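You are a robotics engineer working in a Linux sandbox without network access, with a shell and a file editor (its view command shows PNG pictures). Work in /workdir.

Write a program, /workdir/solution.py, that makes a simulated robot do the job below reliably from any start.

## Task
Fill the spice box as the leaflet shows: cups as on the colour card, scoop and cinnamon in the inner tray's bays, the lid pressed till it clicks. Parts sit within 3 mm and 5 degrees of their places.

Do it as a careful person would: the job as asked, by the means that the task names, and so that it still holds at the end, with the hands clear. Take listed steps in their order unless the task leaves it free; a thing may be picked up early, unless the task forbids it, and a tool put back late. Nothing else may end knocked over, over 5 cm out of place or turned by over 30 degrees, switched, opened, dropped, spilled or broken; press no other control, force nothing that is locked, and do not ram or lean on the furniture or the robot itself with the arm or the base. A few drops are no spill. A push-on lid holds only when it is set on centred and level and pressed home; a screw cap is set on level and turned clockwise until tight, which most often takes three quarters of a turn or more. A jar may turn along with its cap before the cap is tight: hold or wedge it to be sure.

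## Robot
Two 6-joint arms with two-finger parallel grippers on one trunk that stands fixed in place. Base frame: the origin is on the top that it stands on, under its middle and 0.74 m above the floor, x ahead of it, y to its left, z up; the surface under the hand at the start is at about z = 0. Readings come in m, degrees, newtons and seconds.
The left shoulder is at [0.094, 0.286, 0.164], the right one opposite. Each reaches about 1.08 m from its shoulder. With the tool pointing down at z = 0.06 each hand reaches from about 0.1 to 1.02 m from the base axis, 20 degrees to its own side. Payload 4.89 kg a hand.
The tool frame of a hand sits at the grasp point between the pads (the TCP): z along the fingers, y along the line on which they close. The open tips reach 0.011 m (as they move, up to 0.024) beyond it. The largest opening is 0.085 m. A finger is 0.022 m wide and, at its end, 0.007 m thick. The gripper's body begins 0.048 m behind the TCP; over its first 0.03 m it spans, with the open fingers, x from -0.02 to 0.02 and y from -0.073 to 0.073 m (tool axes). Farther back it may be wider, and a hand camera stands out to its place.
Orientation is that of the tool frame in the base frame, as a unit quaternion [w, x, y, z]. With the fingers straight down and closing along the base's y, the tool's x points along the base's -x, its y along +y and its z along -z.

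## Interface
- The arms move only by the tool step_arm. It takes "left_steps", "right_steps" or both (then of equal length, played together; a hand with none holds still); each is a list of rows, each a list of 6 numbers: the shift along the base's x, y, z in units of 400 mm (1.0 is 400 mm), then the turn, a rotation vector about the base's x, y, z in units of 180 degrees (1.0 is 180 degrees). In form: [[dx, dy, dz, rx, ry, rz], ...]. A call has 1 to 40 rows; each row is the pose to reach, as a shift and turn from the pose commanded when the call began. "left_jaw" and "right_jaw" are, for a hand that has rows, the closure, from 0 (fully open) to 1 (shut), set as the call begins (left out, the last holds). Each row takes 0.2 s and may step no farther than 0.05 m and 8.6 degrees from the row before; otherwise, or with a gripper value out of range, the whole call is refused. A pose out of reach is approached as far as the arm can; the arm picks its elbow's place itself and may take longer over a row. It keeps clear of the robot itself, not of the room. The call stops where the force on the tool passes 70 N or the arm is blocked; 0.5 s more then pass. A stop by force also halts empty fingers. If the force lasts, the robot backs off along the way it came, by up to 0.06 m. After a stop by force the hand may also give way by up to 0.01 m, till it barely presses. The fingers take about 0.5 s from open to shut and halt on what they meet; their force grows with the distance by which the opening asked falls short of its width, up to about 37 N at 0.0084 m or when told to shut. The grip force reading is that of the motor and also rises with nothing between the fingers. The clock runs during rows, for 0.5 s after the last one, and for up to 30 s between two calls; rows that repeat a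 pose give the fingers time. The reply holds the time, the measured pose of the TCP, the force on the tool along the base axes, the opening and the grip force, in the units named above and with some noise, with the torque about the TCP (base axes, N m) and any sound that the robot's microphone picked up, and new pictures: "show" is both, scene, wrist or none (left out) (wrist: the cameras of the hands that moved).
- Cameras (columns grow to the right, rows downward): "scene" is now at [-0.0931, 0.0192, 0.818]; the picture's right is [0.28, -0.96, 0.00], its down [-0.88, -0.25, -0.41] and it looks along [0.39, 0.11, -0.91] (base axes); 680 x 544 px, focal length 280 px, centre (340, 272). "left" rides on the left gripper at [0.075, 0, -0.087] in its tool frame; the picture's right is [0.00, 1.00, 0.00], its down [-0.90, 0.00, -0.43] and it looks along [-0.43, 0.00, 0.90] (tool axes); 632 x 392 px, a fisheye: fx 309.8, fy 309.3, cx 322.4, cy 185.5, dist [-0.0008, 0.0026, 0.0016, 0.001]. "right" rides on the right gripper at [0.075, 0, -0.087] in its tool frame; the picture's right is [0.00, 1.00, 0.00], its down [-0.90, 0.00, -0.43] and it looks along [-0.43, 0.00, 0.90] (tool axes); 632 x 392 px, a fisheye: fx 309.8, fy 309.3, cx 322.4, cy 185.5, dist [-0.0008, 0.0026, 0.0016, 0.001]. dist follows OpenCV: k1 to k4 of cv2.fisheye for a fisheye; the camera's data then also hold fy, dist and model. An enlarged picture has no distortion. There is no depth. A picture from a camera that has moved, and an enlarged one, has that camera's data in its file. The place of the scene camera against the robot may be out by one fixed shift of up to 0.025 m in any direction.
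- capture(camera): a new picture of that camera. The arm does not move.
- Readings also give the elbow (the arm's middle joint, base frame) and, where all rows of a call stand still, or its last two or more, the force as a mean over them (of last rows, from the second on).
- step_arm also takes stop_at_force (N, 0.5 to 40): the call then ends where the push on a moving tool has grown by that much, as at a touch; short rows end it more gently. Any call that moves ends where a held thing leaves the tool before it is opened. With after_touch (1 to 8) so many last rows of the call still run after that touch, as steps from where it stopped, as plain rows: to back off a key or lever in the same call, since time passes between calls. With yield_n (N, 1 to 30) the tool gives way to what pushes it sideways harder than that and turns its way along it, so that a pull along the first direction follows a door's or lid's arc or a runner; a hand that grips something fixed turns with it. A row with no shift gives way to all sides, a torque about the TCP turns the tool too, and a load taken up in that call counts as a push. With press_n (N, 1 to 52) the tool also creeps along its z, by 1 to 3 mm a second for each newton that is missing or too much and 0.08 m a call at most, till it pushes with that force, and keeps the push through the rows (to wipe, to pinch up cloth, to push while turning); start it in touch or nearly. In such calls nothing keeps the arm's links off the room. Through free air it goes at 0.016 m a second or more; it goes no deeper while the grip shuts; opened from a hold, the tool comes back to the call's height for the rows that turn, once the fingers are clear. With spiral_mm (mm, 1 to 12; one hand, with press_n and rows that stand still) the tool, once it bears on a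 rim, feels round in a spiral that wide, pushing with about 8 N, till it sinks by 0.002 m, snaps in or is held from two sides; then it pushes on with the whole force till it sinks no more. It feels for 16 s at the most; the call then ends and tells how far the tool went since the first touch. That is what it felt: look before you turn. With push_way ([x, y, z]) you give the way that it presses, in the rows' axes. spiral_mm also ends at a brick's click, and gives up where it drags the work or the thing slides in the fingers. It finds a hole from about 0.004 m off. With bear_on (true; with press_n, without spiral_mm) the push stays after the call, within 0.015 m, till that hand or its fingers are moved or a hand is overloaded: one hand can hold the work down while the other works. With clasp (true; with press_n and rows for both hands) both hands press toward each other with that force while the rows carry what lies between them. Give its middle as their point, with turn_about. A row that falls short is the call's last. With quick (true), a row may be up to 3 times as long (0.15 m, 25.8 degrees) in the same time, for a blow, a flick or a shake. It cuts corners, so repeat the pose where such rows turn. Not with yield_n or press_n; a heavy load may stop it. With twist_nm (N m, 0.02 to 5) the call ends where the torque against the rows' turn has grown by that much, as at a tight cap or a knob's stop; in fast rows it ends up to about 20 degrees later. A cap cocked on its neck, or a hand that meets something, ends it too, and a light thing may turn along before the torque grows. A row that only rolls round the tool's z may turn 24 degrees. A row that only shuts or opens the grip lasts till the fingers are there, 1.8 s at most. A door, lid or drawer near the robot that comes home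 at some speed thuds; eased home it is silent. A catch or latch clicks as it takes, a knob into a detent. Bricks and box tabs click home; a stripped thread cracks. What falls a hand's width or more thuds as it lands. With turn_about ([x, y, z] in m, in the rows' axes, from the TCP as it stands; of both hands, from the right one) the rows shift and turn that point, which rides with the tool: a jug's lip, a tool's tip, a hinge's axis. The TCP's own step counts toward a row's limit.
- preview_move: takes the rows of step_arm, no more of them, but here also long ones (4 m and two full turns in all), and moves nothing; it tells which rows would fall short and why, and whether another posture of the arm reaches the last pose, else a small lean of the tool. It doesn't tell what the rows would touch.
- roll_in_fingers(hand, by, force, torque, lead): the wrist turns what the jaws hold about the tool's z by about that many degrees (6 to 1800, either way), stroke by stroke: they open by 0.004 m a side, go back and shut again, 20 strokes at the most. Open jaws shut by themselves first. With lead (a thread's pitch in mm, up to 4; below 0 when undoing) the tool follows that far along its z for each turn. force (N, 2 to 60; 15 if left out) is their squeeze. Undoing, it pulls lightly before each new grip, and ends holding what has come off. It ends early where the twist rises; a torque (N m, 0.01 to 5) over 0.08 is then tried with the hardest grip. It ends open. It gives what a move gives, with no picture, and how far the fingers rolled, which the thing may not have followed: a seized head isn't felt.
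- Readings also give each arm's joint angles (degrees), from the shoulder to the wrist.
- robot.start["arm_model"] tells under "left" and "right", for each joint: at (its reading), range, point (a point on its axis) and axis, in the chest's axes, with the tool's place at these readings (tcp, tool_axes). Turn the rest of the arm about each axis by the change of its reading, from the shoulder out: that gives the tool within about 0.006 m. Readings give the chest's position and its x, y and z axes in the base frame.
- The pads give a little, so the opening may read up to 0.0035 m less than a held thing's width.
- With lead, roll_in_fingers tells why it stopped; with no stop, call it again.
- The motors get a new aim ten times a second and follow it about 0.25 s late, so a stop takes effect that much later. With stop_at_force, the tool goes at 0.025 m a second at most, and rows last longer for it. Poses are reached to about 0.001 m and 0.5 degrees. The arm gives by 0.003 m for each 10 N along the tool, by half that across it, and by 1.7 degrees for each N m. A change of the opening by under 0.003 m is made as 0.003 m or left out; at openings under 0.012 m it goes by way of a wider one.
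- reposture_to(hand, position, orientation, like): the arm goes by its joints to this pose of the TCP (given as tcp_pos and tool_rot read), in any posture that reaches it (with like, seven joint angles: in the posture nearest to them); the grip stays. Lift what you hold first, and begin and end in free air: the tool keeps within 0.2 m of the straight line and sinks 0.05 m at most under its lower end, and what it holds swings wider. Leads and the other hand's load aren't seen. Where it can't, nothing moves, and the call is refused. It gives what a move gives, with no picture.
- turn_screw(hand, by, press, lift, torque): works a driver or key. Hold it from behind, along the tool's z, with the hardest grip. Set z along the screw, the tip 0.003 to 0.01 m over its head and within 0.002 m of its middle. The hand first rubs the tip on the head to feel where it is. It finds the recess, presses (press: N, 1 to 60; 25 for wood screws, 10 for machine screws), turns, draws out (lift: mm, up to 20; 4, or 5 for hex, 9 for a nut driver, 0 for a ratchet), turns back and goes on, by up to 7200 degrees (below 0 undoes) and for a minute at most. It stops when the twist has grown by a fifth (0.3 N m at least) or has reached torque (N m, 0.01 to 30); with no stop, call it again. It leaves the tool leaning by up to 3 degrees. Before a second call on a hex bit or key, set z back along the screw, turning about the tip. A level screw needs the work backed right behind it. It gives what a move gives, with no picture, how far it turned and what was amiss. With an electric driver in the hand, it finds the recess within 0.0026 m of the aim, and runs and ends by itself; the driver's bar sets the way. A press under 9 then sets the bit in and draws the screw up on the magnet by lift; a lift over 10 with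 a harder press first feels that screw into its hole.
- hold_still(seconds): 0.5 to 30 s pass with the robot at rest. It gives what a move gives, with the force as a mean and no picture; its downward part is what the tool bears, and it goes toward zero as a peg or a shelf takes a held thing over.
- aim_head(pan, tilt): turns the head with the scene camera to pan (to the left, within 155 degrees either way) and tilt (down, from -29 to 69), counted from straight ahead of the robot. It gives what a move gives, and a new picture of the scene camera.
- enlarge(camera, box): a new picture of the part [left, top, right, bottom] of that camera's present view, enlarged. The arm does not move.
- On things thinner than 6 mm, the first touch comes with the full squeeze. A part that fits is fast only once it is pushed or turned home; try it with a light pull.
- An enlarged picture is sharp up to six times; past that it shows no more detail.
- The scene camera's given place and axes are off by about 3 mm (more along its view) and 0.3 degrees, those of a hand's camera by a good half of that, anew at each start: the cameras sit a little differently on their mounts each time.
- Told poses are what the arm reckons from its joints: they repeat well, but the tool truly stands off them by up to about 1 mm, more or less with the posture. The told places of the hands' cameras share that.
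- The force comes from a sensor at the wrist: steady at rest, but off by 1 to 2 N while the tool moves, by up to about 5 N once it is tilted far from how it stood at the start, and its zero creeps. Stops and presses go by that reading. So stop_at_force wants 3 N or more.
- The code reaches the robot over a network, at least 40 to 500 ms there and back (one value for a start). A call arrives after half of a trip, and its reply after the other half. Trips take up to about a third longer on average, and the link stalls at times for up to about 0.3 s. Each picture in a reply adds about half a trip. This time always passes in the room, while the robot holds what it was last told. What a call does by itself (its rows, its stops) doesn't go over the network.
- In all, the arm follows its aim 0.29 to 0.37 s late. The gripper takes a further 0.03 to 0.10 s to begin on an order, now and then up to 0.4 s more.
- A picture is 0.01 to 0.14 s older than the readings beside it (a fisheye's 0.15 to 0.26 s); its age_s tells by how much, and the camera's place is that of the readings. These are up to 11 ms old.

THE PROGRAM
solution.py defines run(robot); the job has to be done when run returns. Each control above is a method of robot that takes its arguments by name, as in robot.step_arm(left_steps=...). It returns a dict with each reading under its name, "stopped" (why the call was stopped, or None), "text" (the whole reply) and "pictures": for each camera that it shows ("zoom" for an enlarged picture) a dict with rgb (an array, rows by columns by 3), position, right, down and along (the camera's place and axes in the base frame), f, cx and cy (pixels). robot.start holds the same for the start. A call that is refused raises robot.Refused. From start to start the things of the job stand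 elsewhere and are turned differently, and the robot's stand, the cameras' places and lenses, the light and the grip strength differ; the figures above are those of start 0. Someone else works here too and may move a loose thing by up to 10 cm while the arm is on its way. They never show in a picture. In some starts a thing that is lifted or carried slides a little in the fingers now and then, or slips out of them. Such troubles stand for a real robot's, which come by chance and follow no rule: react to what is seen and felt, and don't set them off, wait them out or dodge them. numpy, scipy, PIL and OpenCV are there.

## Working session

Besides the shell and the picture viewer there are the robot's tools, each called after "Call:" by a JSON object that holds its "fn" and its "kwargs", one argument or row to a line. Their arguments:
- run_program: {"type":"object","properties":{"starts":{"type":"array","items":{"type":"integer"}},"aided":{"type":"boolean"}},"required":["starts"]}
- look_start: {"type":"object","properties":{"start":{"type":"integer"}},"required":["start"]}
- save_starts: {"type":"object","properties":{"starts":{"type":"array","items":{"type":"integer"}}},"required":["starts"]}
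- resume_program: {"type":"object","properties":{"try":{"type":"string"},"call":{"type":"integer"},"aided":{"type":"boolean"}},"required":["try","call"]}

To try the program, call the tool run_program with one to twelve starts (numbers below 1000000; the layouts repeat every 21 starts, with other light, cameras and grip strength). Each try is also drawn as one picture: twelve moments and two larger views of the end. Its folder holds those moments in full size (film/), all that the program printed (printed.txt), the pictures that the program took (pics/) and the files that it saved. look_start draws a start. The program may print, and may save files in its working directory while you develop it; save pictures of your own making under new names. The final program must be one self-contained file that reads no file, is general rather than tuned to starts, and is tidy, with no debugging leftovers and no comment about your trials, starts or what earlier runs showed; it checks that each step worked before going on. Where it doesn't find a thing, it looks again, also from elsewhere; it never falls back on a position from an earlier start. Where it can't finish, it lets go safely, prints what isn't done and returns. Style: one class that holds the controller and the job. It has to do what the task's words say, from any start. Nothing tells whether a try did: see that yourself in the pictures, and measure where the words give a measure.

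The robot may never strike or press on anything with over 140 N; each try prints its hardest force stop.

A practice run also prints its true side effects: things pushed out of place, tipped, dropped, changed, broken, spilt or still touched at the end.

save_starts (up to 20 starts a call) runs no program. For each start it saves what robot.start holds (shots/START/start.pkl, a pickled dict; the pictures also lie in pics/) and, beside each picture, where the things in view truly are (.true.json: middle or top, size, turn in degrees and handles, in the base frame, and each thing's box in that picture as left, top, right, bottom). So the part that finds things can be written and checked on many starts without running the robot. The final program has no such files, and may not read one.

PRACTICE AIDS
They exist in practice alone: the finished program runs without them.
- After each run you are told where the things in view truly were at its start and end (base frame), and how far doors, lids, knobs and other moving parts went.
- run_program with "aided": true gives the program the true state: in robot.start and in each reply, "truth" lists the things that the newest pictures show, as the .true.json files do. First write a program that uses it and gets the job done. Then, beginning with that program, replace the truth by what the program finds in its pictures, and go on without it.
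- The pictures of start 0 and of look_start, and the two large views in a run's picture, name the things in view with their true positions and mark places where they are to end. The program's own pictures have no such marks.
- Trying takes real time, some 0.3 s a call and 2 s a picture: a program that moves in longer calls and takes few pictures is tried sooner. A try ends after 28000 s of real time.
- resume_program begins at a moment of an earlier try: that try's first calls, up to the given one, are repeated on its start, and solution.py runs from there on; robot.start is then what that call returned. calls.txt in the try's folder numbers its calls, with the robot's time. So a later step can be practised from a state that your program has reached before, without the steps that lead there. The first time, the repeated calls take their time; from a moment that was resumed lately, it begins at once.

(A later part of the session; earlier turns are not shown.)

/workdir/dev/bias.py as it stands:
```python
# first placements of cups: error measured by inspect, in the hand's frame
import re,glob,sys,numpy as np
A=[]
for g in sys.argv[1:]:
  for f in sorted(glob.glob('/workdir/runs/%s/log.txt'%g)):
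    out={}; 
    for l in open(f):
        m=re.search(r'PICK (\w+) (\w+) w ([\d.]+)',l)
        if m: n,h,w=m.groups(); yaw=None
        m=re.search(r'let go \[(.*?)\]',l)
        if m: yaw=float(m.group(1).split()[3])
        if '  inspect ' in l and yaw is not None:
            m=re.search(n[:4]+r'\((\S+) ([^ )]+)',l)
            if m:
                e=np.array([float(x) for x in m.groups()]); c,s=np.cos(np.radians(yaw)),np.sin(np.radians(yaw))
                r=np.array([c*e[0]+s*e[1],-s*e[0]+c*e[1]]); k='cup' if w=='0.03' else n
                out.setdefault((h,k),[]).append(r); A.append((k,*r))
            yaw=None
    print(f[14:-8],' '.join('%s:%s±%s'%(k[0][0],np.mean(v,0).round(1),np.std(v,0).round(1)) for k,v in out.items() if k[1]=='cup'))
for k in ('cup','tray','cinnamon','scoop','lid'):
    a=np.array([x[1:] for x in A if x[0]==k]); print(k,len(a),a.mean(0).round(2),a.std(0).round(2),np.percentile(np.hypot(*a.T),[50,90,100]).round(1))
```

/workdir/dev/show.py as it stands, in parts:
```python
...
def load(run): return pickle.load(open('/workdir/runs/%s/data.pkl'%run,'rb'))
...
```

Call:
{"fn": "run_program", "kwargs": {
  "starts": [25,42,44,45,47,49,50,55,56,57,58,59],
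  "aided": true
}}

```text
start 25: the program ran to its end; ended at 932 s after 594 calls; force stops 0; side effects: none; picture: runs/024_start25/film.png
truly, at the start (base frame, m): spice box middle [0.298, 0.1, 0.037], turned -90.0 degrees; salt cup middle [0.294, 0.276, 0.019], turned 70.0 degrees; turmeric cup middle [0.257, 0.591, 0.019], turned -16.0 degrees; chilli cup middle [0.421, 0.422, 0.019], turned -140.0 degrees; cardamom cup middle [0.445, 0.283, 0.019], turned -105.0 degrees; mustard seed cup middle [0.31, 0.434, 0.019], turned -102.0 degrees; coriander cup middle [0.196, 0.332, 0.019], turned 116.0 degrees; cumin cup middle [0.143, 0.199, 0.019], turned 125.0 degrees; inner tray middle [0.206, -0.146, 0.014], turned 175.0 degrees; spice scoop middle [0.251, -0.312, 0.007], turned 100.0 degrees; cinnamon bundle middle [0.515, -0.26, 0.009], turned -24.0 degrees; spice box lid middle [0.447, -0.089, 0.02], turned -94.0 degrees; colour card middle [0.682, -0.085, 0.124], turned -90.0 degrees; spice box leaflet middle [0.644, 0.299, 0.133], turned -85.0 degrees
truly, at the end (base frame, m): spice box middle [0.298, 0.1, 0.037], turned -90.0 degrees; salt cup middle [0.299, 0.099, 0.023], turned 71.0 degrees; turmeric cup middle [0.239, 0.099, 0.023], turned -17.0 degrees; chilli cup middle [0.269, 0.049, 0.023], turned -154.0 degrees; cardamom cup middle [0.328, 0.049, 0.023], turned -120.0 degrees; mustard seed cup middle [0.358, 0.101, 0.023], turned -102.0 degrees; coriander cup middle [0.328, 0.151, 0.023], turned 90.0 degrees; cumin cup middle [0.269, 0.151, 0.023], turned 124.0 degrees; inner tray middle [0.299, 0.101, 0.056], turned -90.0 degrees; spice scoop middle [0.258, 0.101, 0.052], turned -90.0 degrees; cinnamon bundle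 middle [0.341, 0.1, 0.054], turned -91.0 degrees; spice box lid middle [0.381, -0.004, 0.062], turned -96.0 degrees
Stopped: the lid cannot be found. Not done: lid.
END 1.4 0.5 0.5 1.0 0.5 0.5 1.4 1.4/0 0.8/-1 2.4/0 133.1T27 {'cori': 3}

start 42: the program ran to its end; ended at 623 s after 503 calls; force stops 0; side effects: none; picture: runs/024_start42/film.png
truly, at the start (base frame, m): spice box middle [0.273, 0.119, 0.037], turned -95.0 degrees; salt cup middle [0.455, 0.379, 0.019], turned 13.0 degrees; turmeric cup middle [0.439, 0.511, 0.019], turned 155.0 degrees; chilli cup middle [0.466, 0.179, 0.019], turned -10.0 degrees; cardamom cup middle [0.294, 0.419, 0.019], turned -36.0 degrees; mustard seed cup middle [0.466, 0.278, 0.019], turned 59.0 degrees; coriander cup middle [0.251, 0.31, 0.019], turned -68.0 degrees; inner tray middle [0.175, -0.142, 0.014], turned 11.0 degrees; spice scoop middle [0.479, -0.249, 0.007], turned 157.0 degrees; cinnamon bundle middle [0.424, -0.153, 0.009], turned -165.0 degrees; spice box lid middle [0.473, 0.01, 0.02], turned -90.0 degrees; spice box leaflet middle [0.662, 0.347, 0.133], turned -89.0 degrees; colour card middle [0.682, -0.035, 0.124], turned -90.0 degrees
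truly, at the end (base frame, m): spice box middle [0.273, 0.119, 0.037], turned -95.0 degrees; salt cup middle [0.274, 0.119, 0.023], turned -4.0 degrees; turmeric cup middle [0.213, 0.119, 0.023], turned 157.0 degrees; chilli cup middle [0.243, 0.066, 0.023], turned -10.0 degrees; cardamom cup middle [0.302, 0.068, 0.023], turned -35.0 degrees; mustard seed cup middle [0.332, 0.118, 0.023], turned 74.0 degrees; coriander cup middle [0.303, 0.17, 0.023], turned -82.0 degrees; cumin cup middle [0.244, 0.17, 0.023], turned 104.0 degrees; inner tray middle [0.274, 0.119, 0.056], turned 90.0 degrees; spice scoop middle [0.423, -0.219, 0.007], turned 102.0 degrees; cinnamon bundle middle [0.316, 0.118, 0.054], turned 90.0 degrees; spice box lid middle [0.473, 0.01, 0.02], turned -90.0 degrees
Stopped: row 1 steps farther than a row can; nothing moved. Not done: scoop, lid.
END 1.0 0.5 2.0 1.0 0.5 0.5 1.0 1.0/0 1.3/0 388.8/-168 227.8 {}

start 44: the program ran to its end; ended at 688 s after 463 calls; force stops 0; side effects: none; picture: runs/024_start44/film.png
truly, at the start (base frame, m): spice box middle [0.206, 0.13, 0.037], turned 168.0 degrees; salt cup middle [0.39, 0.125, 0.019], turned -56.0 degrees; turmeric cup middle [0.292, 0.567, 0.019], turned -151.0 degrees; chilli cup middle [0.439, 0.248, 0.019], turned 149.0 degrees; cardamom cup middle [0.388, 0.457, 0.019], turned 83.0 degrees; mustard seed cup middle [0.31, 0.362, 0.019], turned 167.0 degrees; coriander cup middle [0.21, 0.349, 0.019], turned -106.0 degrees; cumin cup middle [0.216, 0.464, 0.019], turned 110.0 degrees; inner tray middle [0.176, -0.117, 0.014], turned 85.0 degrees; spice scoop middle [0.238, -0.351, 0.007], turned -44.0 degrees; cinnamon bundle middle [0.398, -0.24,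 0.009], turned -16.0 degrees; spice box lid middle [0.456, -0.043, 0.02], turned -92.0 degrees; colour card middle [0.682, -0.085, 0.124], turned -90.0 degrees; spice box leaflet middle [0.64, 0.294, 0.133], turned -87.0 degrees
truly, at the end (base frame, m): spice box middle [0.206, 0.13, 0.037], turned 168.0 degrees; salt cup middle [0.207, 0.13, 0.023], turned -71.0 degrees; turmeric cup middle [0.147, 0.129, 0.023], turned -151.0 degrees; chilli cup middle [0.176, 0.078, 0.023], turned 149.0 degrees; cardamom cup middle [0.234, 0.078, 0.023], turned 69.0 degrees; mustard seed cup middle [0.264, 0.13, 0.023], turned -178.0 degrees; coriander cup middle [0.234, 0.181, 0.023], turned -166.0 degrees; cumin cup middle [0.177, 0.183, 0.023], turned 95.0 degrees; inner tray middle [0.206, 0.13, 0.056], turned 90.0 degrees; spice scoop middle [0.164, 0.131, 0.052], turned -88.0 degrees; cinnamon bundle middle [0.246, 0.129, 0.054], turned -90.0 degrees; spice box lid middle [0.411, -0.012, 0.02], turned -90.0 degrees
Stopped: row 1 steps farther than a row can; nothing moved. Not done: lid.
END 1.0 1.8 1.0 1.0 2.0 1.5 1.0 0.0/0 2.4/0 1.0/2 249.4 {'salt': 3}

start 45: the program ran to its end; ended at 611 s after 612 calls; force stops 0; side effects: none; picture: runs/024_start45/film.png
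truly, at the start (base frame, m): spice box middle [0.286, 0.109, 0.037], turned -88.0 degrees; salt cup middle [0.372, 0.453, 0.019], turned 177.0 degrees; turmeric cup middle [0.218, 0.413, 0.019], turned 118.0 degrees; chilli cup middle [0.478, 0.461, 0.019], turned 154.0 degrees; cardamom cup middle [0.475, 0.188, 0.019], turned 65.0 degrees; mustard seed cup middle [0.442, 0.327, 0.019], turned -73.0 degrees; coriander cup middle [0.242, 0.309, 0.019], turned 54.0 degrees; cumin cup middle [0.126, 0.27, 0.019], turned -46.0 degrees; inner tray middle [0.167, -0.106, 0.014], turned -85.0 degrees; spice scoop middle [0.093, -0.267, 0.007], turned 4.0 degrees; cinnamon bundle middle [0.374, -0.291, 0.009], turned -83.0 degrees; spice box lid middle [0.455, -0.119, 0.02], turned -91.0 degrees; colour card middle [0.682, -0.085, 0.124], turned -90.0 degrees
truly, at the end (base frame, m): spice box middle [0.286, 0.109, 0.037], turned -88.0 degrees; salt cup middle [0.287, 0.109, 0.023], turned 177.0 degrees; turmeric cup middle [0.227, 0.108, 0.023], turned 118.0 degrees; chilli cup middle [0.257, 0.057, 0.023], turned -161.0 degrees; cardamom cup middle [0.316, 0.058, 0.023], turned 36.0 degrees; mustard seed cup middle [0.347, 0.109, 0.023], turned -73.0 degrees; coriander cup middle [0.316, 0.161, 0.023], turned -23.0 degrees; cumin cup middle [0.257, 0.16, 0.023], turned -32.0 degrees; inner tray middle [0.287, 0.109, 0.056], turned -90.0 degrees; spice scoop middle [0.1, -0.16, 0.007], turned 49.0 degrees; cinnamon bundle middle [0.33, 0.108, 0.054], turned -90.0 degrees; spice box lid middle [0.455, -0.119, 0.02], turned -91.0 degrees
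Stopped: no hand can get at the scoop. Not done: scoop, lid.
END 1.0 0.5 1.0 1.0 0.5 1.0 2.0 1.0/0 2.1/0 305.0/139 283.8 {}

start 47: the program ran to its end; ended at 1054 s after 676 calls; force stops 0; side effects: none; picture: runs/024_start47/film.png
truly, at the start (base frame, m): spice box middle [0.298, 0.05, 0.037], turned -90.0 degrees; salt cup middle [0.078, 0.087, 0.019], turned -34.0 degrees; turmeric cup middle [0.251, 0.278, 0.019], turned 90.0 degrees; chilli cup middle [0.435, 0.359, 0.019], turned 65.0 degrees; cardamom cup middle [0.09, 0.213, 0.019], turned 92.0 degrees; mustard seed cup middle [0.344, 0.46, 0.019], turned 124.0 degrees; coriander cup middle [0.37, 0.24, 0.019], turned 155.0 degrees; cumin cup middle [0.444, 0.058, 0.019], turned -3.0 degrees; inner tray middle [0.275, -0.192, 0.014], turned -89.0 degrees; spice scoop middle [0.246, -0.389, 0.007], turned -149.0 degrees; cinnamon bundle middle [0.129, -0.055, 0.009], turned 149.0 degrees; spice box lid middle [0.473, -0.09, 0.02], turned -90.0 degrees; spice box leaflet middle [0.611, 0.341, 0.133], turned -84.0 degrees; colour card middle [0.678, -0.037, 0.124], turned -90.0 degrees
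truly, at the end (base frame, m): spice box middle [0.298, 0.05, 0.037], turned -90.0 degrees; salt cup middle [0.298, 0.05, 0.023], turned 43.0 degrees; turmeric cup middle [0.239, 0.051, 0.023], turned 119.0 degrees; chilli cup middle [0.268, -0.001, 0.023], turned 66.0 degrees; cardamom cup middle [0.327, -0.002, 0.023], turned 108.0 degrees; mustard seed cup middle [0.358, 0.05, 0.023], turned 123.0 degrees; coriander cup middle [0.329, 0.101, 0.023], turned 139.0 degrees; cumin cup middle [0.269, 0.1, 0.023], turned -46.0 degrees; inner tray middle [0.298, 0.05, 0.056], turned -90.0 degrees; spice scoop middle [0.256, 0.05, 0.052], turned -90.0 degrees; cinnamon bundle middle [0.34, 0.049, 0.054], turned -90.0 degrees; spice box lid middle [0.401, -0.032, 0.062], turned -92.0 degrees
Stopped: the lid cannot be found. Not done: lid.
END 0.0 1.0 0.5 1.0 1.2 1.5 1.0 0.0/0 1.0/0 0.2/0 131.7T27 {'card': 4, 'cinn': 3}

start 49: the program ran to its end; ended at 651 s after 533 calls; force stops 0; side effects: none; picture: runs/024_start49/film.png
truly, at the start (base frame, m): spice box middle [0.222, 0.11, 0.037], turned 174.0 degrees; salt cup middle [0.44, 0.535, 0.019], turned -162.0 degrees; turmeric cup middle [0.344, 0.559, 0.019], turned 97.0 degrees; chilli cup middle [0.454, 0.426, 0.019], turned -149.0 degrees; cardamom cup middle [0.261, 0.449, 0.019], turned 42.0 degrees; mustard seed cup middle [0.125, 0.263, 0.019], turned 8.0 degrees; coriander cup middle [0.343, 0.287, 0.019], turned -58.0 degrees; cumin cup middle [0.199, 0.348, 0.019], turned -81.0 degrees; inner tray middle [0.459, -0.257, 0.014], turned -101.0 degrees; spice scoop middle [0.191, -0.171, 0.007], turned -35.0 degrees; cinnamon bundle middle [0.175, -0.064, 0.009], turned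 122.0 degrees; spice box lid middle [0.453, -0.016, 0.02], turned -99.0 degrees; colour card middle [0.682, -0.035, 0.124], turned -90.0 degrees; spice box leaflet middle [0.662, 0.356, 0.133], turned -90.0 degrees
truly, at the end (base frame, m): spice box middle [0.222, 0.11, 0.037], turned 174.0 degrees; salt cup middle [0.223, 0.108, 0.023], turned 168.0 degrees; turmeric cup middle [0.164, 0.11, 0.023], turned 97.0 degrees; chilli cup middle [0.192, 0.058, 0.023], turned -149.0 degrees; cardamom cup middle [0.252, 0.06, 0.023], turned 42.0 degrees; mustard seed cup middle [0.282, 0.109, 0.023], turned 54.0 degrees; coriander cup middle [0.253, 0.16, 0.023], turned -57.0 degrees; cumin cup middle [0.192, 0.162, 0.023], turned -109.0 degrees; inner tray middle [0.223, 0.108, 0.056], turned -90.0 degrees; spice scoop middle [0.191, -0.171, 0.007], turned -35.0 degrees; cinnamon bundle middle [0.224, 0.054, 0.069], turned 103.0 degrees; spice box lid middle [0.453, -0.016, 0.02], turned -99.0 degrees
Stopped: no hand can get at the cinnamon. Not done: cinnamon, scoop, lid.
END 2.2 1.2 1.0 1.0 1.0 1.9 1.4 2.2/0 68.9/13T24 281.2/55 263.1 {'cumi': 4, 'tray': 4}

start 50: the program ran to its end; ended at 864 s after 496 calls; force stops 0; side effects: none; picture: runs/024_start50/film.png
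truly, at the start (base frame, m): spice box middle [0.204, 0.045, 0.037], turned 84.0 degrees; salt cup middle [0.276, 0.202, 0.019], turned 176.0 degrees; turmeric cup middle [0.416, 0.473, 0.019], turned 67.0 degrees; chilli cup middle [0.332, 0.348, 0.019], turned -125.0 degrees; cardamom cup middle [0.197, 0.374, 0.019], turned 39.0 degrees; mustard seed cup middle [0.45, 0.143, 0.019], turned 154.0 degrees; coriander cup middle [0.111, 0.215, 0.019], turned 50.0 degrees; cumin cup middle [0.456, 0.302, 0.019], turned 17.0 degrees; inner tray middle [0.201, -0.209, 0.014], turned -13.0 degrees; spice scoop middle [0.185, -0.391, 0.007], turned 49.0 degrees; cinnamon bundle middle [0.471, -0.331, 0.009], turned 61.0 degrees; spice box lid middle [0.446, -0.113, 0.02], turned -91.0 degrees; spice box leaflet middle [0.64, 0.291, 0.133], turned -86.0 degrees; colour card middle [0.682, -0.085, 0.124], turned -90.0 degrees
truly, at the end (base frame, m): spice box middle [0.204, 0.045, 0.037], turned 84.0 degrees; salt cup middle [0.204, 0.044, 0.023], turned 176.0 degrees; turmeric cup middle [0.146, 0.045, 0.023], turned 5.0 degrees; chilli cup middle [0.173, -0.007, 0.023], turned -170.0 degrees; cardamom cup middle [0.233, -0.006, 0.023], turned 83.0 degrees; mustard seed cup middle [0.263, 0.045, 0.023], turned -177.0 degrees; coriander cup middle [0.234, 0.096, 0.023], turned 19.0 degrees; cumin cup middle [0.175, 0.095, 0.023], turned 1.0 degrees; inner tray middle [0.204, 0.044, 0.056], turned -90.0 degrees; spice scoop middle [0.14, -0.038, 0.01], turned -43.0 degrees; cinnamon bundle middle [0.246, 0.044, 0.054], turned 90.0 degrees; spice box lid middle [0.446, -0.113, 0.02], turned -91.0 degrees
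Stopped: the scoop cannot be found. Not done: scoop, lid.
END 1.0 0.5 1.8 1.0 1.2 0.5 0.0 1.0/0 1.0/0 85.8/47T72 289.0 {}

start 55: the program ran to its end; ended at 864 s after 482 calls; force stops 0; side effects: none; picture: runs/024_start55/film.png
truly, at the start (base frame, m): spice box middle [0.292, 0.069, 0.037], turned -94.0 degrees; salt cup middle [0.116, 0.096, 0.019], turned -130.0 degrees; turmeric cup middle [0.25, 0.566, 0.019], turned -161.0 degrees; chilli cup middle [0.445, 0.477, 0.019], turned 159.0 degrees; cardamom cup middle [0.382, 0.265, 0.019], turned -107.0 degrees; mustard seed cup middle [0.073, 0.213, 0.019], turned -19.0 degrees; coriander cup middle [0.415, 0.371, 0.019], turned -66.0 degrees; cumin cup middle [0.469, 0.145, 0.019], turned 98.0 degrees; inner tray middle [0.174, -0.155, 0.014], turned -99.0 degrees; spice scoop middle [0.487, -0.287, 0.007], turned 115.0 degrees; cinnamon bundle middle [0.316, -0.183, 0.009], turned -71.0 degrees; spice box lid middle [0.473, -0.04, 0.02], turned -90.0 degrees; colour card middle [0.682, -0.085, 0.124], turned -90.0 degrees; spice box leaflet middle [0.649, 0.333, 0.133], turned -89.0 degrees
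truly, at the end (base frame, m): spice box middle [0.292, 0.069, 0.037], turned -94.0 degrees; salt cup middle [0.293, 0.069, 0.023], turned -100.0 degrees; turmeric cup middle [0.232, 0.069, 0.023], turned 169.0 degrees; chilli cup middle [0.262, 0.018, 0.023], turned 158.0 degrees; cardamom cup middle [0.322, 0.018, 0.023], turned -107.0 degrees; mustard seed cup middle [0.353, 0.07, 0.023], turned 26.0 degrees; coriander cup middle [0.321, 0.12, 0.023], turned -20.0 degrees; cumin cup middle [0.264, 0.12, 0.023], turned 82.0 degrees; inner tray middle [0.292, 0.07, 0.056], turned -90.0 degrees; spice scoop middle [0.487, -0.287, 0.007], turned 115.0 degrees; cinnamon bundle middle [0.33, 0.023, 0.069], turned -88.0 degrees; spice box lid middle [0.473, -0.04, 0.02], turned -90.0 degrees
Stopped: the cinnamon cannot be found. Not done: cinnamon, scoop, lid.
END 1.0 0.5 0.5 1.0 1.5 0.5 2.2 1.0/0 46.2/2T26 427.8/-155 211.3 {}

start 56: the program ran to its end; ended at 760 s after 577 calls; force stops 0; side effects: none; picture: runs/024_start56/film.png
truly, at the start (base frame, m): spice box middle [0.298, 0.1, 0.037], turned -90.0 degrees; salt cup middle [0.327, 0.316, 0.019], turned -115.0 degrees; chilli cup middle [0.477, 0.068, 0.019], turned 89.0 degrees; cardamom cup middle [0.446, 0.181, 0.019], turned 3.0 degrees; mustard seed cup middle [0.228, 0.379, 0.019], turned -92.0 degrees; coriander cup middle [0.441, 0.37, 0.019], turned -148.0 degrees; cumin cup middle [0.103, 0.044, 0.019], turned -169.0 degrees; inner tray middle [0.211, -0.133, 0.014], turned 58.0 degrees; spice scoop middle [0.19, -0.312, 0.007], turned 124.0 degrees; cinnamon bundle middle [0.296, -0.342, 0.009], turned 42.0 degrees; spice box lid middle [0.467, -0.085, 0.02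], turned -86.0 degrees; spice box leaflet middle [0.647, 0.355, 0.133], turned -97.0 degrees; colour card middle [0.682, -0.085, 0.124], turned -90.0 degrees
truly, at the end (base frame, m): spice box middle [0.299, 0.101, 0.037], turned -90.0 degrees; salt cup middle [0.3, 0.101, 0.023], turned -115.0 degrees; turmeric cup middle [0.239, 0.101, 0.023], turned -148.0 degrees; chilli cup middle [0.269, 0.048, 0.023], turned 17.0 degrees; cardamom cup middle [0.329, 0.049, 0.023], turned 4.0 degrees; mustard seed cup middle [0.357, 0.101, 0.023], turned -93.0 degrees; coriander cup middle [0.328, 0.152, 0.023], turned -88.0 degrees; cumin cup middle [0.268, 0.152, 0.023], turned -80.0 degrees; inner tray middle [0.299, 0.099, 0.056], turned 90.0 degrees; spice scoop middle [0.257, 0.098, 0.052], turned -90.0 degrees; cinnamon bundle middle [0.339, 0.099, 0.054], turned 90.0 degrees; spice box lid middle [0.299, 0.101, 0.082], turned -89.0 degrees
The spice box is filled and its lid has clicked shut.
END 1.0 1.0 2.0 1.0 1.5 0.5 1.0 2.0/0 3.0/0 3.0/0 0.0 {'chil': 3, 'turm': 3, 'scoo': 3, 'lid': 3}

start 57: the program ran to its end; ended at 965 s after 715 calls; force stops 0; side effects: none; picture: runs/024_start57/film.png
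truly, at the start (base frame, m): spice box middle [0.237, 0.152, 0.037], turned -91.0 degrees; salt cup middle [0.195, 0.31, 0.019], turned -118.0 degrees; turmeric cup middle [0.312, 0.522, 0.019], turned -26.0 degrees; chilli cup middle [0.196, 0.402, 0.019], turned 127.0 degrees; cardamom cup middle [0.373, 0.614, 0.019], turned -74.0 degrees; mustard seed cup middle [0.289, 0.385, 0.019], turned -152.0 degrees; coriander cup middle [0.427, 0.312, 0.019], turned 119.0 degrees; cumin cup middle [0.173, 0.51, 0.019], turned -105.0 degrees; inner tray middle [0.192, -0.095, 0.014], turned 173.0 degrees; spice scoop middle [0.043, -0.258, 0.007], turned 179.0 degrees; cinnamon bundle middle [0.283, -0.28, 0.009], turned 150.0 degrees; spice box lid middle [0.423, 0.01, 0.02], turned -90.0 degrees; colour card middle [0.632, -0.035, 0.124], turned -90.0 degrees; spice box leaflet middle [0.6, 0.388, 0.133], turned -96.0 degrees
truly, at the end (base frame, m): spice box middle [0.237, 0.152, 0.037], turned -91.0 degrees; salt cup middle [0.237, 0.152, 0.023], turned -163.0 degrees; turmeric cup middle [0.18, 0.151, 0.023], turned -27.0 degrees; chilli cup middle [0.208, 0.101, 0.023], turned -142.0 degrees; cardamom cup middle [0.267, 0.102, 0.023], turned -75.0 degrees; mustard seed cup middle [0.297, 0.151, 0.023], turned -152.0 degrees; coriander cup middle [0.267, 0.203, 0.023], turned 120.0 degrees; cumin cup middle [0.208, 0.203, 0.023], turned -104.0 degrees; inner tray middle [0.239, 0.152, 0.056], turned -90.0 degrees; spice scoop middle [0.196, 0.153, 0.052], turned -90.0 degrees; cinnamon bundle middle [0.283, 0.153, 0.052], turned 90.0 degrees; spice box lid middle [0.381, 0.042, 0.056], turned -92.0 degrees
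Stopped: the lid cannot be found. Not done: lid.
END 0.0 1.2 0.5 2.2 0.5 0.5 1.4 2.0/0 3.9/0T118 1.6/0 181.2T23 {'cinn': 3, 'scoo': 3}

start 58: the program ran to its end; ended at 653 s after 415 calls; force stops 0; side effects: none; picture: runs/024_start58/film.png
truly, at the start (base frame, m): spice box middle [0.28, 0.027, 0.037], turned -101.0 degrees; salt cup middle [0.35, 0.196, 0.019], turned 26.0 degrees; turmeric cup middle [0.356, 0.385, 0.019], turned -62.0 degrees; chilli cup middle [0.347, 0.277, 0.019], turned 90.0 degrees; cardamom cup middle [0.236, 0.43, 0.019], turned -27.0 degrees; mustard seed cup middle [0.409, 0.507, 0.019], turned -16.0 degrees; coriander cup middle [0.193, 0.336, 0.019], turned 24.0 degrees; cumin cup middle [0.462, 0.115, 0.019], turned 52.0 degrees; inner tray middle [0.242, -0.212, 0.014], turned -20.0 degrees; spice scoop middle [0.22, -0.411, 0.007], turned 23.0 degrees; cinnamon bundle middle [0.196, -0.501, 0.009], turned -94.0 degrees; spice box lid middle [0.473, -0.14, 0.02], turned -90.0 degrees; colour card middle [0.682, -0.185, 0.124], turned -90.0 degrees; spice box leaflet middle [0.646, 0.207, 0.133], turned -96.0 degrees
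truly, at the end (base frame, m): spice box middle [0.28, 0.027, 0.037], turned -101.0 degrees; salt cup middle [0.281, 0.026, 0.023], turned 26.0 degrees; turmeric cup middle [0.221, 0.026, 0.023], turned -61.0 degrees; chilli cup middle [0.252, -0.025, 0.023], turned 75.0 degrees; cardamom cup middle [0.309, -0.023, 0.023], turned 17.0 degrees; mustard seed cup middle [0.34, 0.027, 0.023], turned -16.0 degrees; coriander cup middle [0.31, 0.077, 0.023], turned -5.0 degrees; cumin cup middle [0.251, 0.078, 0.023], turned 52.0 degrees; inner tray middle [0.282, 0.027, 0.056], turned -90.0 degrees; spice scoop middle [0.22, -0.411, 0.007], turned 23.0 degrees; cinnamon bundle middle [0.356, -0.061, 0.007], turned 14.0 degrees; spice box lid middle [0.473, -0.14, 0.02], turned -90.0 degrees; colour card middle [0.682, -0.185, 0.124], turned -90.0 degrees
Stopped: no hand can get at the cinnamon. Not done: cinnamon, scoop, lid.
END 1.4 1.2 1.8 1.0 0.5 1.2 1.0 2.0/0 94.3/-76T118 438.4/113 255.2 {}

start 59: the program ran to its end; ended at 1054 s after 547 calls; force stops 0; side effects: none; picture: runs/024_start59/film.png
truly, at the start (base frame, m): spice box middle [0.217, 0.132, 0.037], turned 3.0 degrees; salt cup middle [0.386, 0.123, 0.019], turned 154.0 degrees; turmeric cup middle [0.455, 0.469, 0.019], turned -55.0 degrees; chilli cup middle [0.15, 0.309, 0.019], turned 127.0 degrees; cardamom cup middle [0.477, 0.191, 0.019], turned 113.0 degrees; mustard seed cup middle [0.051, 0.214, 0.019], turned -26.0 degrees; coriander cup middle [0.331, 0.392, 0.019], turned -18.0 degrees; cumin cup middle [0.38, 0.252, 0.019], turned 106.0 degrees; inner tray middle [0.229, -0.124, 0.014], turned -97.0 degrees; spice scoop middle [0.419, -0.302, 0.007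], turned 30.0 degrees; cinnamon bundle middle [0.541, -0.317, 0.009], turned -14.0 degrees; spice box lid middle [0.473, -0.04, 0.02], turned -90.0 degrees; colour card middle [0.682, -0.085, 0.124], turned -90.0 degrees; spice box leaflet middle [0.651, 0.333, 0.133], turned -88.0 degrees
truly, at the end (base frame, m): spice box middle [0.217, 0.132, 0.037], turned 3.0 degrees; salt cup middle [0.217, 0.133, 0.023], turned 139.0 degrees; turmeric cup middle [0.158, 0.132, 0.023], turned -56.0 degrees; chilli cup middle [0.189, 0.082, 0.023], turned -157.0 degrees; cardamom cup middle [0.247, 0.08, 0.023], turned 112.0 degrees; mustard seed cup middle [0.277, 0.131, 0.023], turned -116.0 degrees; coriander cup middle [0.247, 0.185, 0.023], turned 12.0 degrees; cumin cup middle [0.187, 0.183, 0.023], turned 106.0 degrees; inner tray middle [0.217, 0.132, 0.056], turned -90.0 degrees; spice scoop middle [0.227, 0.039, 0.081], turned -63.0 degrees; cinnamon bundle middle [0.26, 0.133, 0.054], turned -90.0 degrees; spice box lid middle [0.473, -0.04, 0.02], turned -90.0 degrees
Stopped: the scoop cannot be found. Not done: scoop, lid.
END 1.0 1.0 1.9 0.0 0.5 2.0 1.4 0.0/0 1.3/0 106.6/27 308.4 {}
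```

```bash
cd /workdir; grep -H -E "INJECT|REFUSED" runs/024_*/log.txt | sed 's#runs/024_##; s#/log.txt##' | cut -c1-200; python dev/bias.py '024_*' | tail -18
```

```text
start25: 335  501.5 INJECT cinnamon [0.4797 -0.1858 0.1127 -91 0] [0.491, -0.211, 0.009] -7.0 tilt 0 [0.0, 0.019] from box 0.366
start25: 405  606.5 INJECT scoop [0.2535 -0.0163 0.1231 -35 20] [0.248, -0.027, 0.007] -11.0 tilt 0 [0.0, 0.014] from box 0.136
start25: 455  680.5 INJECT lid [0.3320 0.0576 0.1345 45 -0] [0.381, -0.004, 0.062] -96.0 tilt 27 [-0.018, 0.141] from box 0.133
start42: 372  470.3 INJECT tray [0.2426 0.0415 0.1258 -20 -0] [0.211, -0.055, 0.014] 56.0 tilt 0 [0.0, 0.027] from box 0.185
start42: 450  557.8 INJECT cinnamon [0.4007 -0.0948 0.1121 82 -0] [0.409, -0.111, 0.009] 179.0 tilt 0 [0.0, 0.019] from box 0.267
start42: 500  617.1 REFUSED step_arm row 1 steps farther than a row can; nothing moved
start44: 460  681.0 REFUSED step_arm row 1 steps farther than a row can; nothing moved
start47: 307  455.4 INJECT tray [0.2846 -0.0833 0.1255 -60 -0] [0.282, -0.132, 0.014] -88.0 tilt 0 [0.0, 0.027] from box 0.183
start47: 376  556.5 INJECT cinnamon [0.3233 0.0463 0.1158 172 30] [0.316, 0.041, 0.058] -104.0 tilt 16 [0.044, 0.072] from box 0.020
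start47: 456  667.5 INJECT scoop [0.2581 -0.0557 0.1228 75 15] [0.251, -0.082, 0.007] -100.0 tilt 0 [0.0, 0.014] from box 0.140
start47: 507  736.3 INJECT lid [0.3857 -0.0193 0.1348 45 0] [0.401, -0.032, 0.062] -92.0 tilt 27 [-0.018, 0.142] from box 0.132
start49: 362  457.4 INJECT tray [0.2961 -0.0051 0.1257 -68 -0] [0.3, -0.054, 0.023] -98.0 tilt 6 [-0.003, 0.048] from box 0.182
start49: 509  624.8 INJECT cinnamon [0.2389 0.0582 0.1118 9 0] [0.224, 0.054, 0.069] 103.0 tilt 24 [0.045, 0.092] from box 0.056
start50: 357  547.7 INJECT scoop [0.1777 -0.0531 0.1225 -60 35] [0.14, -0.038, 0.01] -43.0 tilt 72 [-0.007, 0.026] from box 0.105
start55: 330  527.0 INJECT cinnamon [0.3318 0.0451 0.1120 2 0] [0.33, 0.023, 0.069] -88.0 tilt 26 [0.045, 0.094] from box 0.060
start56: 482  646.3 INJECT scoop [0.2607 -0.0133 0.1202 61 0] [0.252, -0.054, 0.007] -126.0 tilt 0 [0.0, 0.014] from box 0.161
start56: 533  704.6 INJECT lid [0.4100 -0.0241 0.1350 30 0] [0.428, -0.043, 0.02] -87.0 tilt 0 [0.0, 0.04] from box 0.193
start57: 355  462.9 INJECT tray [0.2069 -0.0178 0.1254 -120 -0] [0.202, -0.036, 0.014] -165.0 tilt 0 [0.0, 0.027] from box 0.191
start57: 424  550.1 INJECT cinnamon [0.2807 0.0439 0.1118 15 -0] [0.282, 0.027, 0.007] 80.0 tilt 118 [-0.006, 0.02] from box 0.133
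start57: 526  690.6 INJECT scoop [0.1661 0.0705 0.1210 78 -0] [0.156, 0.044, 0.007] -104.0 tilt 0 [0.0, 0.014] from box 0.135
start57: 577  754.6 INJECT lid [0.3613 0.0575 0.1343 -45 0] [0.381, 0.042, 0.056] -92.0 tilt 23 [-0.016, 0.128] from box 0.181
start58: 341  544.8 INJECT tray [0.2590 -0.1075 0.1257 44 -0] [0.245, -0.187, 0.014] -32.0 tilt 0 [0.0, 0.027] from box 0.217
start58: 391  622.0 INJECT cinnamon [0.3092 -0.0400 0.1158 157 25] [0.356, -0.061, 0.007] 14.0 tilt 118 [-0.006, 0.02] from box 0.116
start59: 291  524.5 INJECT tray [0.2232 0.0061 0.1251 -71 0] [0.221, -0.056, 0.014] -123.0 tilt 0 [0.0, 0.027] from box 0.188
start59: 341  607.6 INJECT cinnamon [0.4559 -0.1639 0.1146 53 10] [0.478, -0.184, 0.009] -35.0 tilt 0 [0.0, 0.019] from box 0.410
start59: 411  730.8 INJECT scoop [0.2155 0.0576 0.1208 -70 0] [0.227, 0.039, 0.081] -63.0 tilt 0 [0.074, 0.088] from box 0.094
024_start25 l:[0.1 0.3]±[0.8 0.6]
024_start42 l:[0.1 0.1]±[1.  0.8]
024_start44 l:[-0.   0.2]±[0.7 1.2]
024_start45 l:[ 0.1 -0. ]±[1.3 0.6]
024_start47 l:[0.3 0.1]±[0.5 0.6]
024_start49 l:[0.1 0.1]±[1.  0.6]
024_start50 l:[ 0.1 -0.2]±[0.8 0.4]
024_start55 l:[0.3 0.2]±[0.9 0.2]
024_start56 l:[-0.   0.2]±[1.  0.7]
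024_start57 l:[ 0.1 -0.2]±[0.6 0.4]
024_start58 l:[0.2 0.3]±[1.  0.4]
024_start59 l:[0.1 0.1]±[0.9 0.6]
cup 92 [0.12 0.11] [0.91 0.69] [0.9 1.7 3.3]
tray 12 [ 0.31 -0.1 ] [0.46 0.71] [0.7 1.5 1.7]
cinnamon 12 [-2.69 -3.26] [14.92 14.22] [ 1.2 23.9 67.9]
scoop 5 [-0.58  0.21] [0.64 0.55] [0.9 1.4 1.8]
lid 1 [ 1.13 -0.14] [0. 0.] [1.1 1.1 1.1]
```

```bash
cd /workdir; for f in runs/02[02]_*/log.txt runs/01[5-9]_*/log.txt; do grep -H -B6 -A3 "PLACE FAILED" $f | grep -E "PICK|picked|STOP|to \[|JUMP|HEARD" | sed 's#runs/##; s#/log.txt##' | cut -c1-190; done | head -80
```

```text
020_start1- 406  542.5   STOP stopped in row 17 (left hand): the force on the tool changed by as much as  [0.2211, -0.0801, 0.0512] [0.3, -0.6, 1.8] 0.0108
020_start1- 411  550.9   STOP stopped in row 16 (left hand): the force on the tool changed by as much as  [0.2004, -0.08, 0.0512] [0.3, -0.4, 1.2] 0.0108
020_start1- 416  559.4   STOP stopped in row 16 (left hand): the force on the tool changed by as much as  [0.2209, -0.1007, 0.0512] [-0.5, -1.0, 1.9] 0.0108
020_start1- 421  567.8   STOP stopped in row 16 (left hand): the force on the tool changed by as much as  [0.201, -0.1009, 0.0512] [-1.0, 0.3, 5.1] 0.0108
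020_start10- 245  318.5   picked True w 0.0304 dz 1.5
020_start10- 245  318.5   to [0.1614 0.0710 0.0546 -60 0] 
020_start10- 489  619.4   to [0.1487 0.0156 0.0757 90 0] 
020_start10- 498  635.3   STOP stopped in row 5 (right hand): the force on the tool changed by as much as  [0.0802, 0.1343, 0.0307] [0.6, -0.4, 0.7] 0.0119
020_start11- 119  188.2   to [0.2673 0.0490 0.0546 -120 0] 
020_start11- 121  190.3   JUMP cardamom cup [0.327, 0.049, 0.023] 140.0 -> [0.333, 0.048, 0.023] 146.0 tilt 0
020_start9- 381  561.2   picked True w 0.012 dz -0.5
020_start9- 381  561.2   to [0.1835 0.0135 0.0777 90 15] 
020_start9- 412  607.0   picked True w 0.012 dz 0.4
020_start9- 412  607.0   to [0.1834 0.0077 0.0757 90 0] 
020_start9- 443  649.6   picked True w 0.012 dz -0.3
020_start9- 443  649.6   to [0.1832 0.0080 0.0757 90 0] 
020_start9- 475  694.1   picked True w 0.012 dz 0.0
020_start9- 475  694.1   to [0.1835 0.0079 0.0757 90 0] 
020_start9- 507  738.0   picked True w 0.012 dz -0.3
020_start9- 507  738.0   to [0.1832 0.0079 0.0757 90 0] 
020_start9- 538  780.5   picked True w 0.012 dz 0.1
020_start9- 538  780.5   to [0.1835 0.0080 0.0757 90 0] 
020_start9- 570  825.0   to [0.1834 0.0078 0.0757 90 0] 
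020_start9- 579  839.0   STOP stopped in row 5 (right hand): the force on the tool changed by as much as  [0.0999, -0.085, 0.0335] [0.5, 0.3, 0.6] 0.012
020_start9- 601  867.3   picked True w 0.012 dz -0.2
020_start9- 601  867.3   to [0.1834 0.0079 0.0757 90 0] 
020_start9- 632  909.7   picked True w 0.012 dz 0.5
020_start9- 632  909.7   to [0.1836 0.0079 0.0757 90 0] 
022_start1- 393  530.9   picked True w 0.0208 dz 0.5
022_start1- 393  530.9   to [0.1460 0.1980 0.0773 -68 0] 
022_start1- 395  532.4   STOP stopped in row 7 (left hand): the held thing left the tool; the commanded p [0.194, 0.0036, 0.1259] [-0.7, -0.7, 0.9] 0.0111
022_start1- 395  532.4   HEARD thud
022_start24-  72   96.9   JUMP spice box [0.286, 0.109, 0.037] -88.0 -> [0.335, 0.038, 0.037] -88.0 tilt 0
022_start27- 320  452.9   picked True w 0.0722 dz 0.1
022_start27- 320  452.9   to [0.3149 -0.0001 0.0670 -0 0] 
022_start27- 322  454.7   STOP stopped in row 7 (right hand): the held thing left the tool; the commanded  [0.4401, -0.2886, 0.1124] [0.0, -0.9, -0.8] 0.0633
022_start27- 322  454.7   HEARD thud
022_start9- 367  533.4   picked True w 0.072 dz -0.3
022_start9- 367  533.4   to [0.2675 0.0127 0.0670 0 0] 
022_start9- 369  535.2   STOP stopped in row 10 (right hand): the held thing left the tool; the commanded [0.3441, -0.222, 0.1121] [-0.1, -0.6, 0.5] 0.064
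022_start9- 369  535.2   HEARD thud
019_start1-  83   96.0   picked True w 0.0308 dz 0.2
019_start1-  83   96.0   to [0.1458 0.1979 0.0538 -75 0] 
019_start1-  99  114.0 PICK salt left w 0.03 [0.2000 0.0600 0.0498 -75 0]
```

```bash
cd /workdir; cat > dev/cups.py <<'E'
import pickle,glob,sys,numpy as np
np.set_printoptions(precision=2,suppress=True,linewidth=200)
for g in sys.argv[1:]:
    A=[]
    for f in sorted(glob.glob('/workdir/runs/%s/rec.pkl'%g)):
        B=[]
        for r in pickle.load(open(f,'rb')):
            if r.get('w')==0.03 and 'open' in r and r['target'][2]>0 and abs(r['seen'][0])<10:
                c,s=np.cos(np.radians(r['at'][3])),np.sin(np.radians(r['at'][3])); R=np.array([[c,s],[-s,c]])
                B.append(np.r_[r['seen'][:2],r['held'][:2],(r['down']-r['held'])[:2],(r['open']-r['down'])[:2],R@(r['at']-r['leave'])[:2]*1e3,R@(r['box']-r['tbox'])[:2]*1e3,r['held'][3],r['held'][2]-r['seen'][2],r['open'][2]-r['down'][2], (r['held']-r['seen'])[:2]])
        if B: B=np.array(B); A.append(B-B.mean(0)); A[-1]=np.c_[A[-1],B]
    A=np.vstack(A); n=A.shape[1]//2
    print(g,len(A),'cols: seen held down-held open-down track boxerr tilt dz drop held-seen'); print('mean',A[:,n:].mean(0)); print('std in run',A[:,:n].std(0)); print('corr seen/held x',np.corrcoef(A[:,0],A[:,2])[0,1].round(2),'y',np.corrcoef(A[:,1],A[:,3])[0,1].round(2))
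E
python dev/cups.py '020_*' '022_*' '023_*' '024_*'
```

```text
Traceback (most recent call last):
  File "/workdir/dev/cups.py", line 10, in <module>
    B.append(np.r_[r['seen'][:2],r['held'][:2],(r['down']-r['held'])[:2],(r['open']-r['down'])[:2],R@(r['at']-r['leave'])[:2]*1e3,R@(r['box']-r['tbox'])[:2]*1e3,r['held'][3],r['held'][2]-r['seen'][2],r['open'][2]-r['down'][2], (r['held']-r['seen'])[:2]])
                                                                                                                                                                                                                                    ~~~~~~~~~^~~~~~~~~~
ValueError: operands could not be broadcast together with shapes (4,) (3,) 
```

```bash
cd /workdir; sed -i "s/(r\['held'\]-r\['seen'\])\[:2\]/r['held'][:2]-r['seen'][:2]/" dev/cups.py; python dev/cups.py '020_*' '022_*' '023_*' '024_*'
```

```text
020_* 82 cols: seen held down-held open-down track boxerr tilt dz drop held-seen
mean [-0.31 -0.02  0.47 -0.08 -0.03  0.02  0.04  0.    0.05  0.01 -0.12  0.17  0.87  0.88 -0.04  0.78 -0.06]
std in run [0.54 0.62 0.43 0.48 0.4  0.39 0.25 0.15 0.34 0.3  0.65 0.65 0.57 8.9  0.21 0.65 0.83]
corr seen/held x 0.12 y -0.14
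022_* 73 cols: seen held down-held open-down track boxerr tilt dz drop held-seen
mean [-0.47 -0.27  0.6  -0.04 -0.04 -0.05 -0.07  0.04  0.1   0.03 -0.63 -0.02  0.77 -0.18 -1.69  1.08  0.22]
std in run [0.57 0.46 0.61 0.49 0.42 0.4  0.3  0.37 0.28 0.3  0.74 0.66 0.49 0.37 0.5  0.76 0.73]
corr seen/held x 0.15 y -0.17
023_* 86 cols: seen held down-held open-down track boxerr tilt dz drop held-seen
mean [-0.54 -0.42  0.45  0.08  0.02 -0.11 -0.13  0.08  0.02  0.03 -0.36 -0.1   0.79  1.84 -1.69  1.    0.5 ]
std in run [ 0.6   0.73  0.48  0.45  0.42  0.39  0.4   0.36  0.3   0.26  0.54  0.55  0.49 12.24  0.47  0.62  0.79]
corr seen/held x 0.36 y 0.17
024_* 80 cols: seen held down-held open-down track boxerr tilt dz drop held-seen
mean [-0.5  -0.52  0.53 -0.08 -0.03  0.1  -0.05 -0.01 -0.31 -0.21 -0.35 -0.02  0.76 -0.23 -1.72  1.03  0.44]
std in run [0.63 0.57 0.44 0.4  0.45 0.42 0.46 0.39 0.48 0.45 0.61 0.62 0.48 0.36 0.4  0.67 0.68]
corr seen/held x 0.26 y 0.03
```

```bash
cd /workdir; cat >> dev/cups.py <<'E'
    B=A[:,n:]
    for k in (0,.3,.5,1):
        e=B[:,10:12]+B[:,2:4]-k*B[:,0:2]; w=A[:,10:12]+A[:,2:4]-k*A[:,0:2]; print('  k',k,'mean',e.mean(0),'std',e.std(0),'in run',w.std(0))
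    print('  seen pct',np.percentile(np.hypot(*B[:,0:2].T),[50,90,100]),'held',np.percentile(np.hypot(*B[:,2:4].T),[50,90,100]))
E
python dev/cups.py '020_*' '022_*' '023_*' '024_*' | grep -E "^0|^  "
```

```text
020_* 82 cols: seen held down-held open-down track boxerr tilt dz drop held-seen
  k 0 mean [0.35 0.09] std [0.79 0.72] in run [0.69 0.64]
  k 0.3 mean [0.44 0.1 ] std [0.71 0.63] in run [0.62 0.56]
  k 0.5 mean [0.5 0.1] std [0.68 0.62] in run [0.6  0.54]
  k 1 mean [0.66 0.11] std [0.69 0.77] in run [0.63 0.6 ]
  seen pct [0.88 1.55 2.44] held [0.82 1.22 1.64]
022_* 73 cols: seen held down-held open-down track boxerr tilt dz drop held-seen
  k 0 mean [-0.02 -0.06] std [0.6  0.67] in run [0.57 0.59]
  k 0.3 mean [0.12 0.02] std [0.51 0.55] in run [0.48 0.5 ]
  k 0.5 mean [0.21 0.07] std [0.48 0.52] in run [0.45 0.46]
  k 1 mean [0.45 0.2 ] std [0.54 0.62] in run [0.5  0.43]
  seen pct [1.   1.68 2.11] held [1.12 1.64 2.3 ]
023_* 86 cols: seen held down-held open-down track boxerr tilt dz drop held-seen
  k 0 mean [ 0.1  -0.02] std [0.75 0.81] in run [0.65 0.67]
  k 0.3 mean [0.26 0.1 ] std [0.66 0.66] in run [0.57 0.6 ]
  k 0.5 mean [0.37 0.19] std [0.63 0.63] in run [0.54 0.59]
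  k 1 mean [0.64 0.4 ] std [0.73 0.77] in run [0.59 0.72]
  seen pct [1.23 1.99 3.39] held [0.64 1.5  2.1 ]
024_* 80 cols: seen held down-held open-down track boxerr tilt dz drop held-seen
  k 0 mean [ 0.18 -0.1 ] std [0.76 0.87] in run [0.67 0.69]
  k 0.3 mean [0.33 0.06] std [0.65 0.67] in run [0.58 0.58]
  k 0.5 mean [0.43 0.16] std [0.61 0.58] in run [0.54 0.53]
  k 1 mean [0.68 0.42] std [0.65 0.63] in run [0.58 0.49]
  seen pct [1.26 1.8  3.25] held [0.77 1.3  1.66]
```

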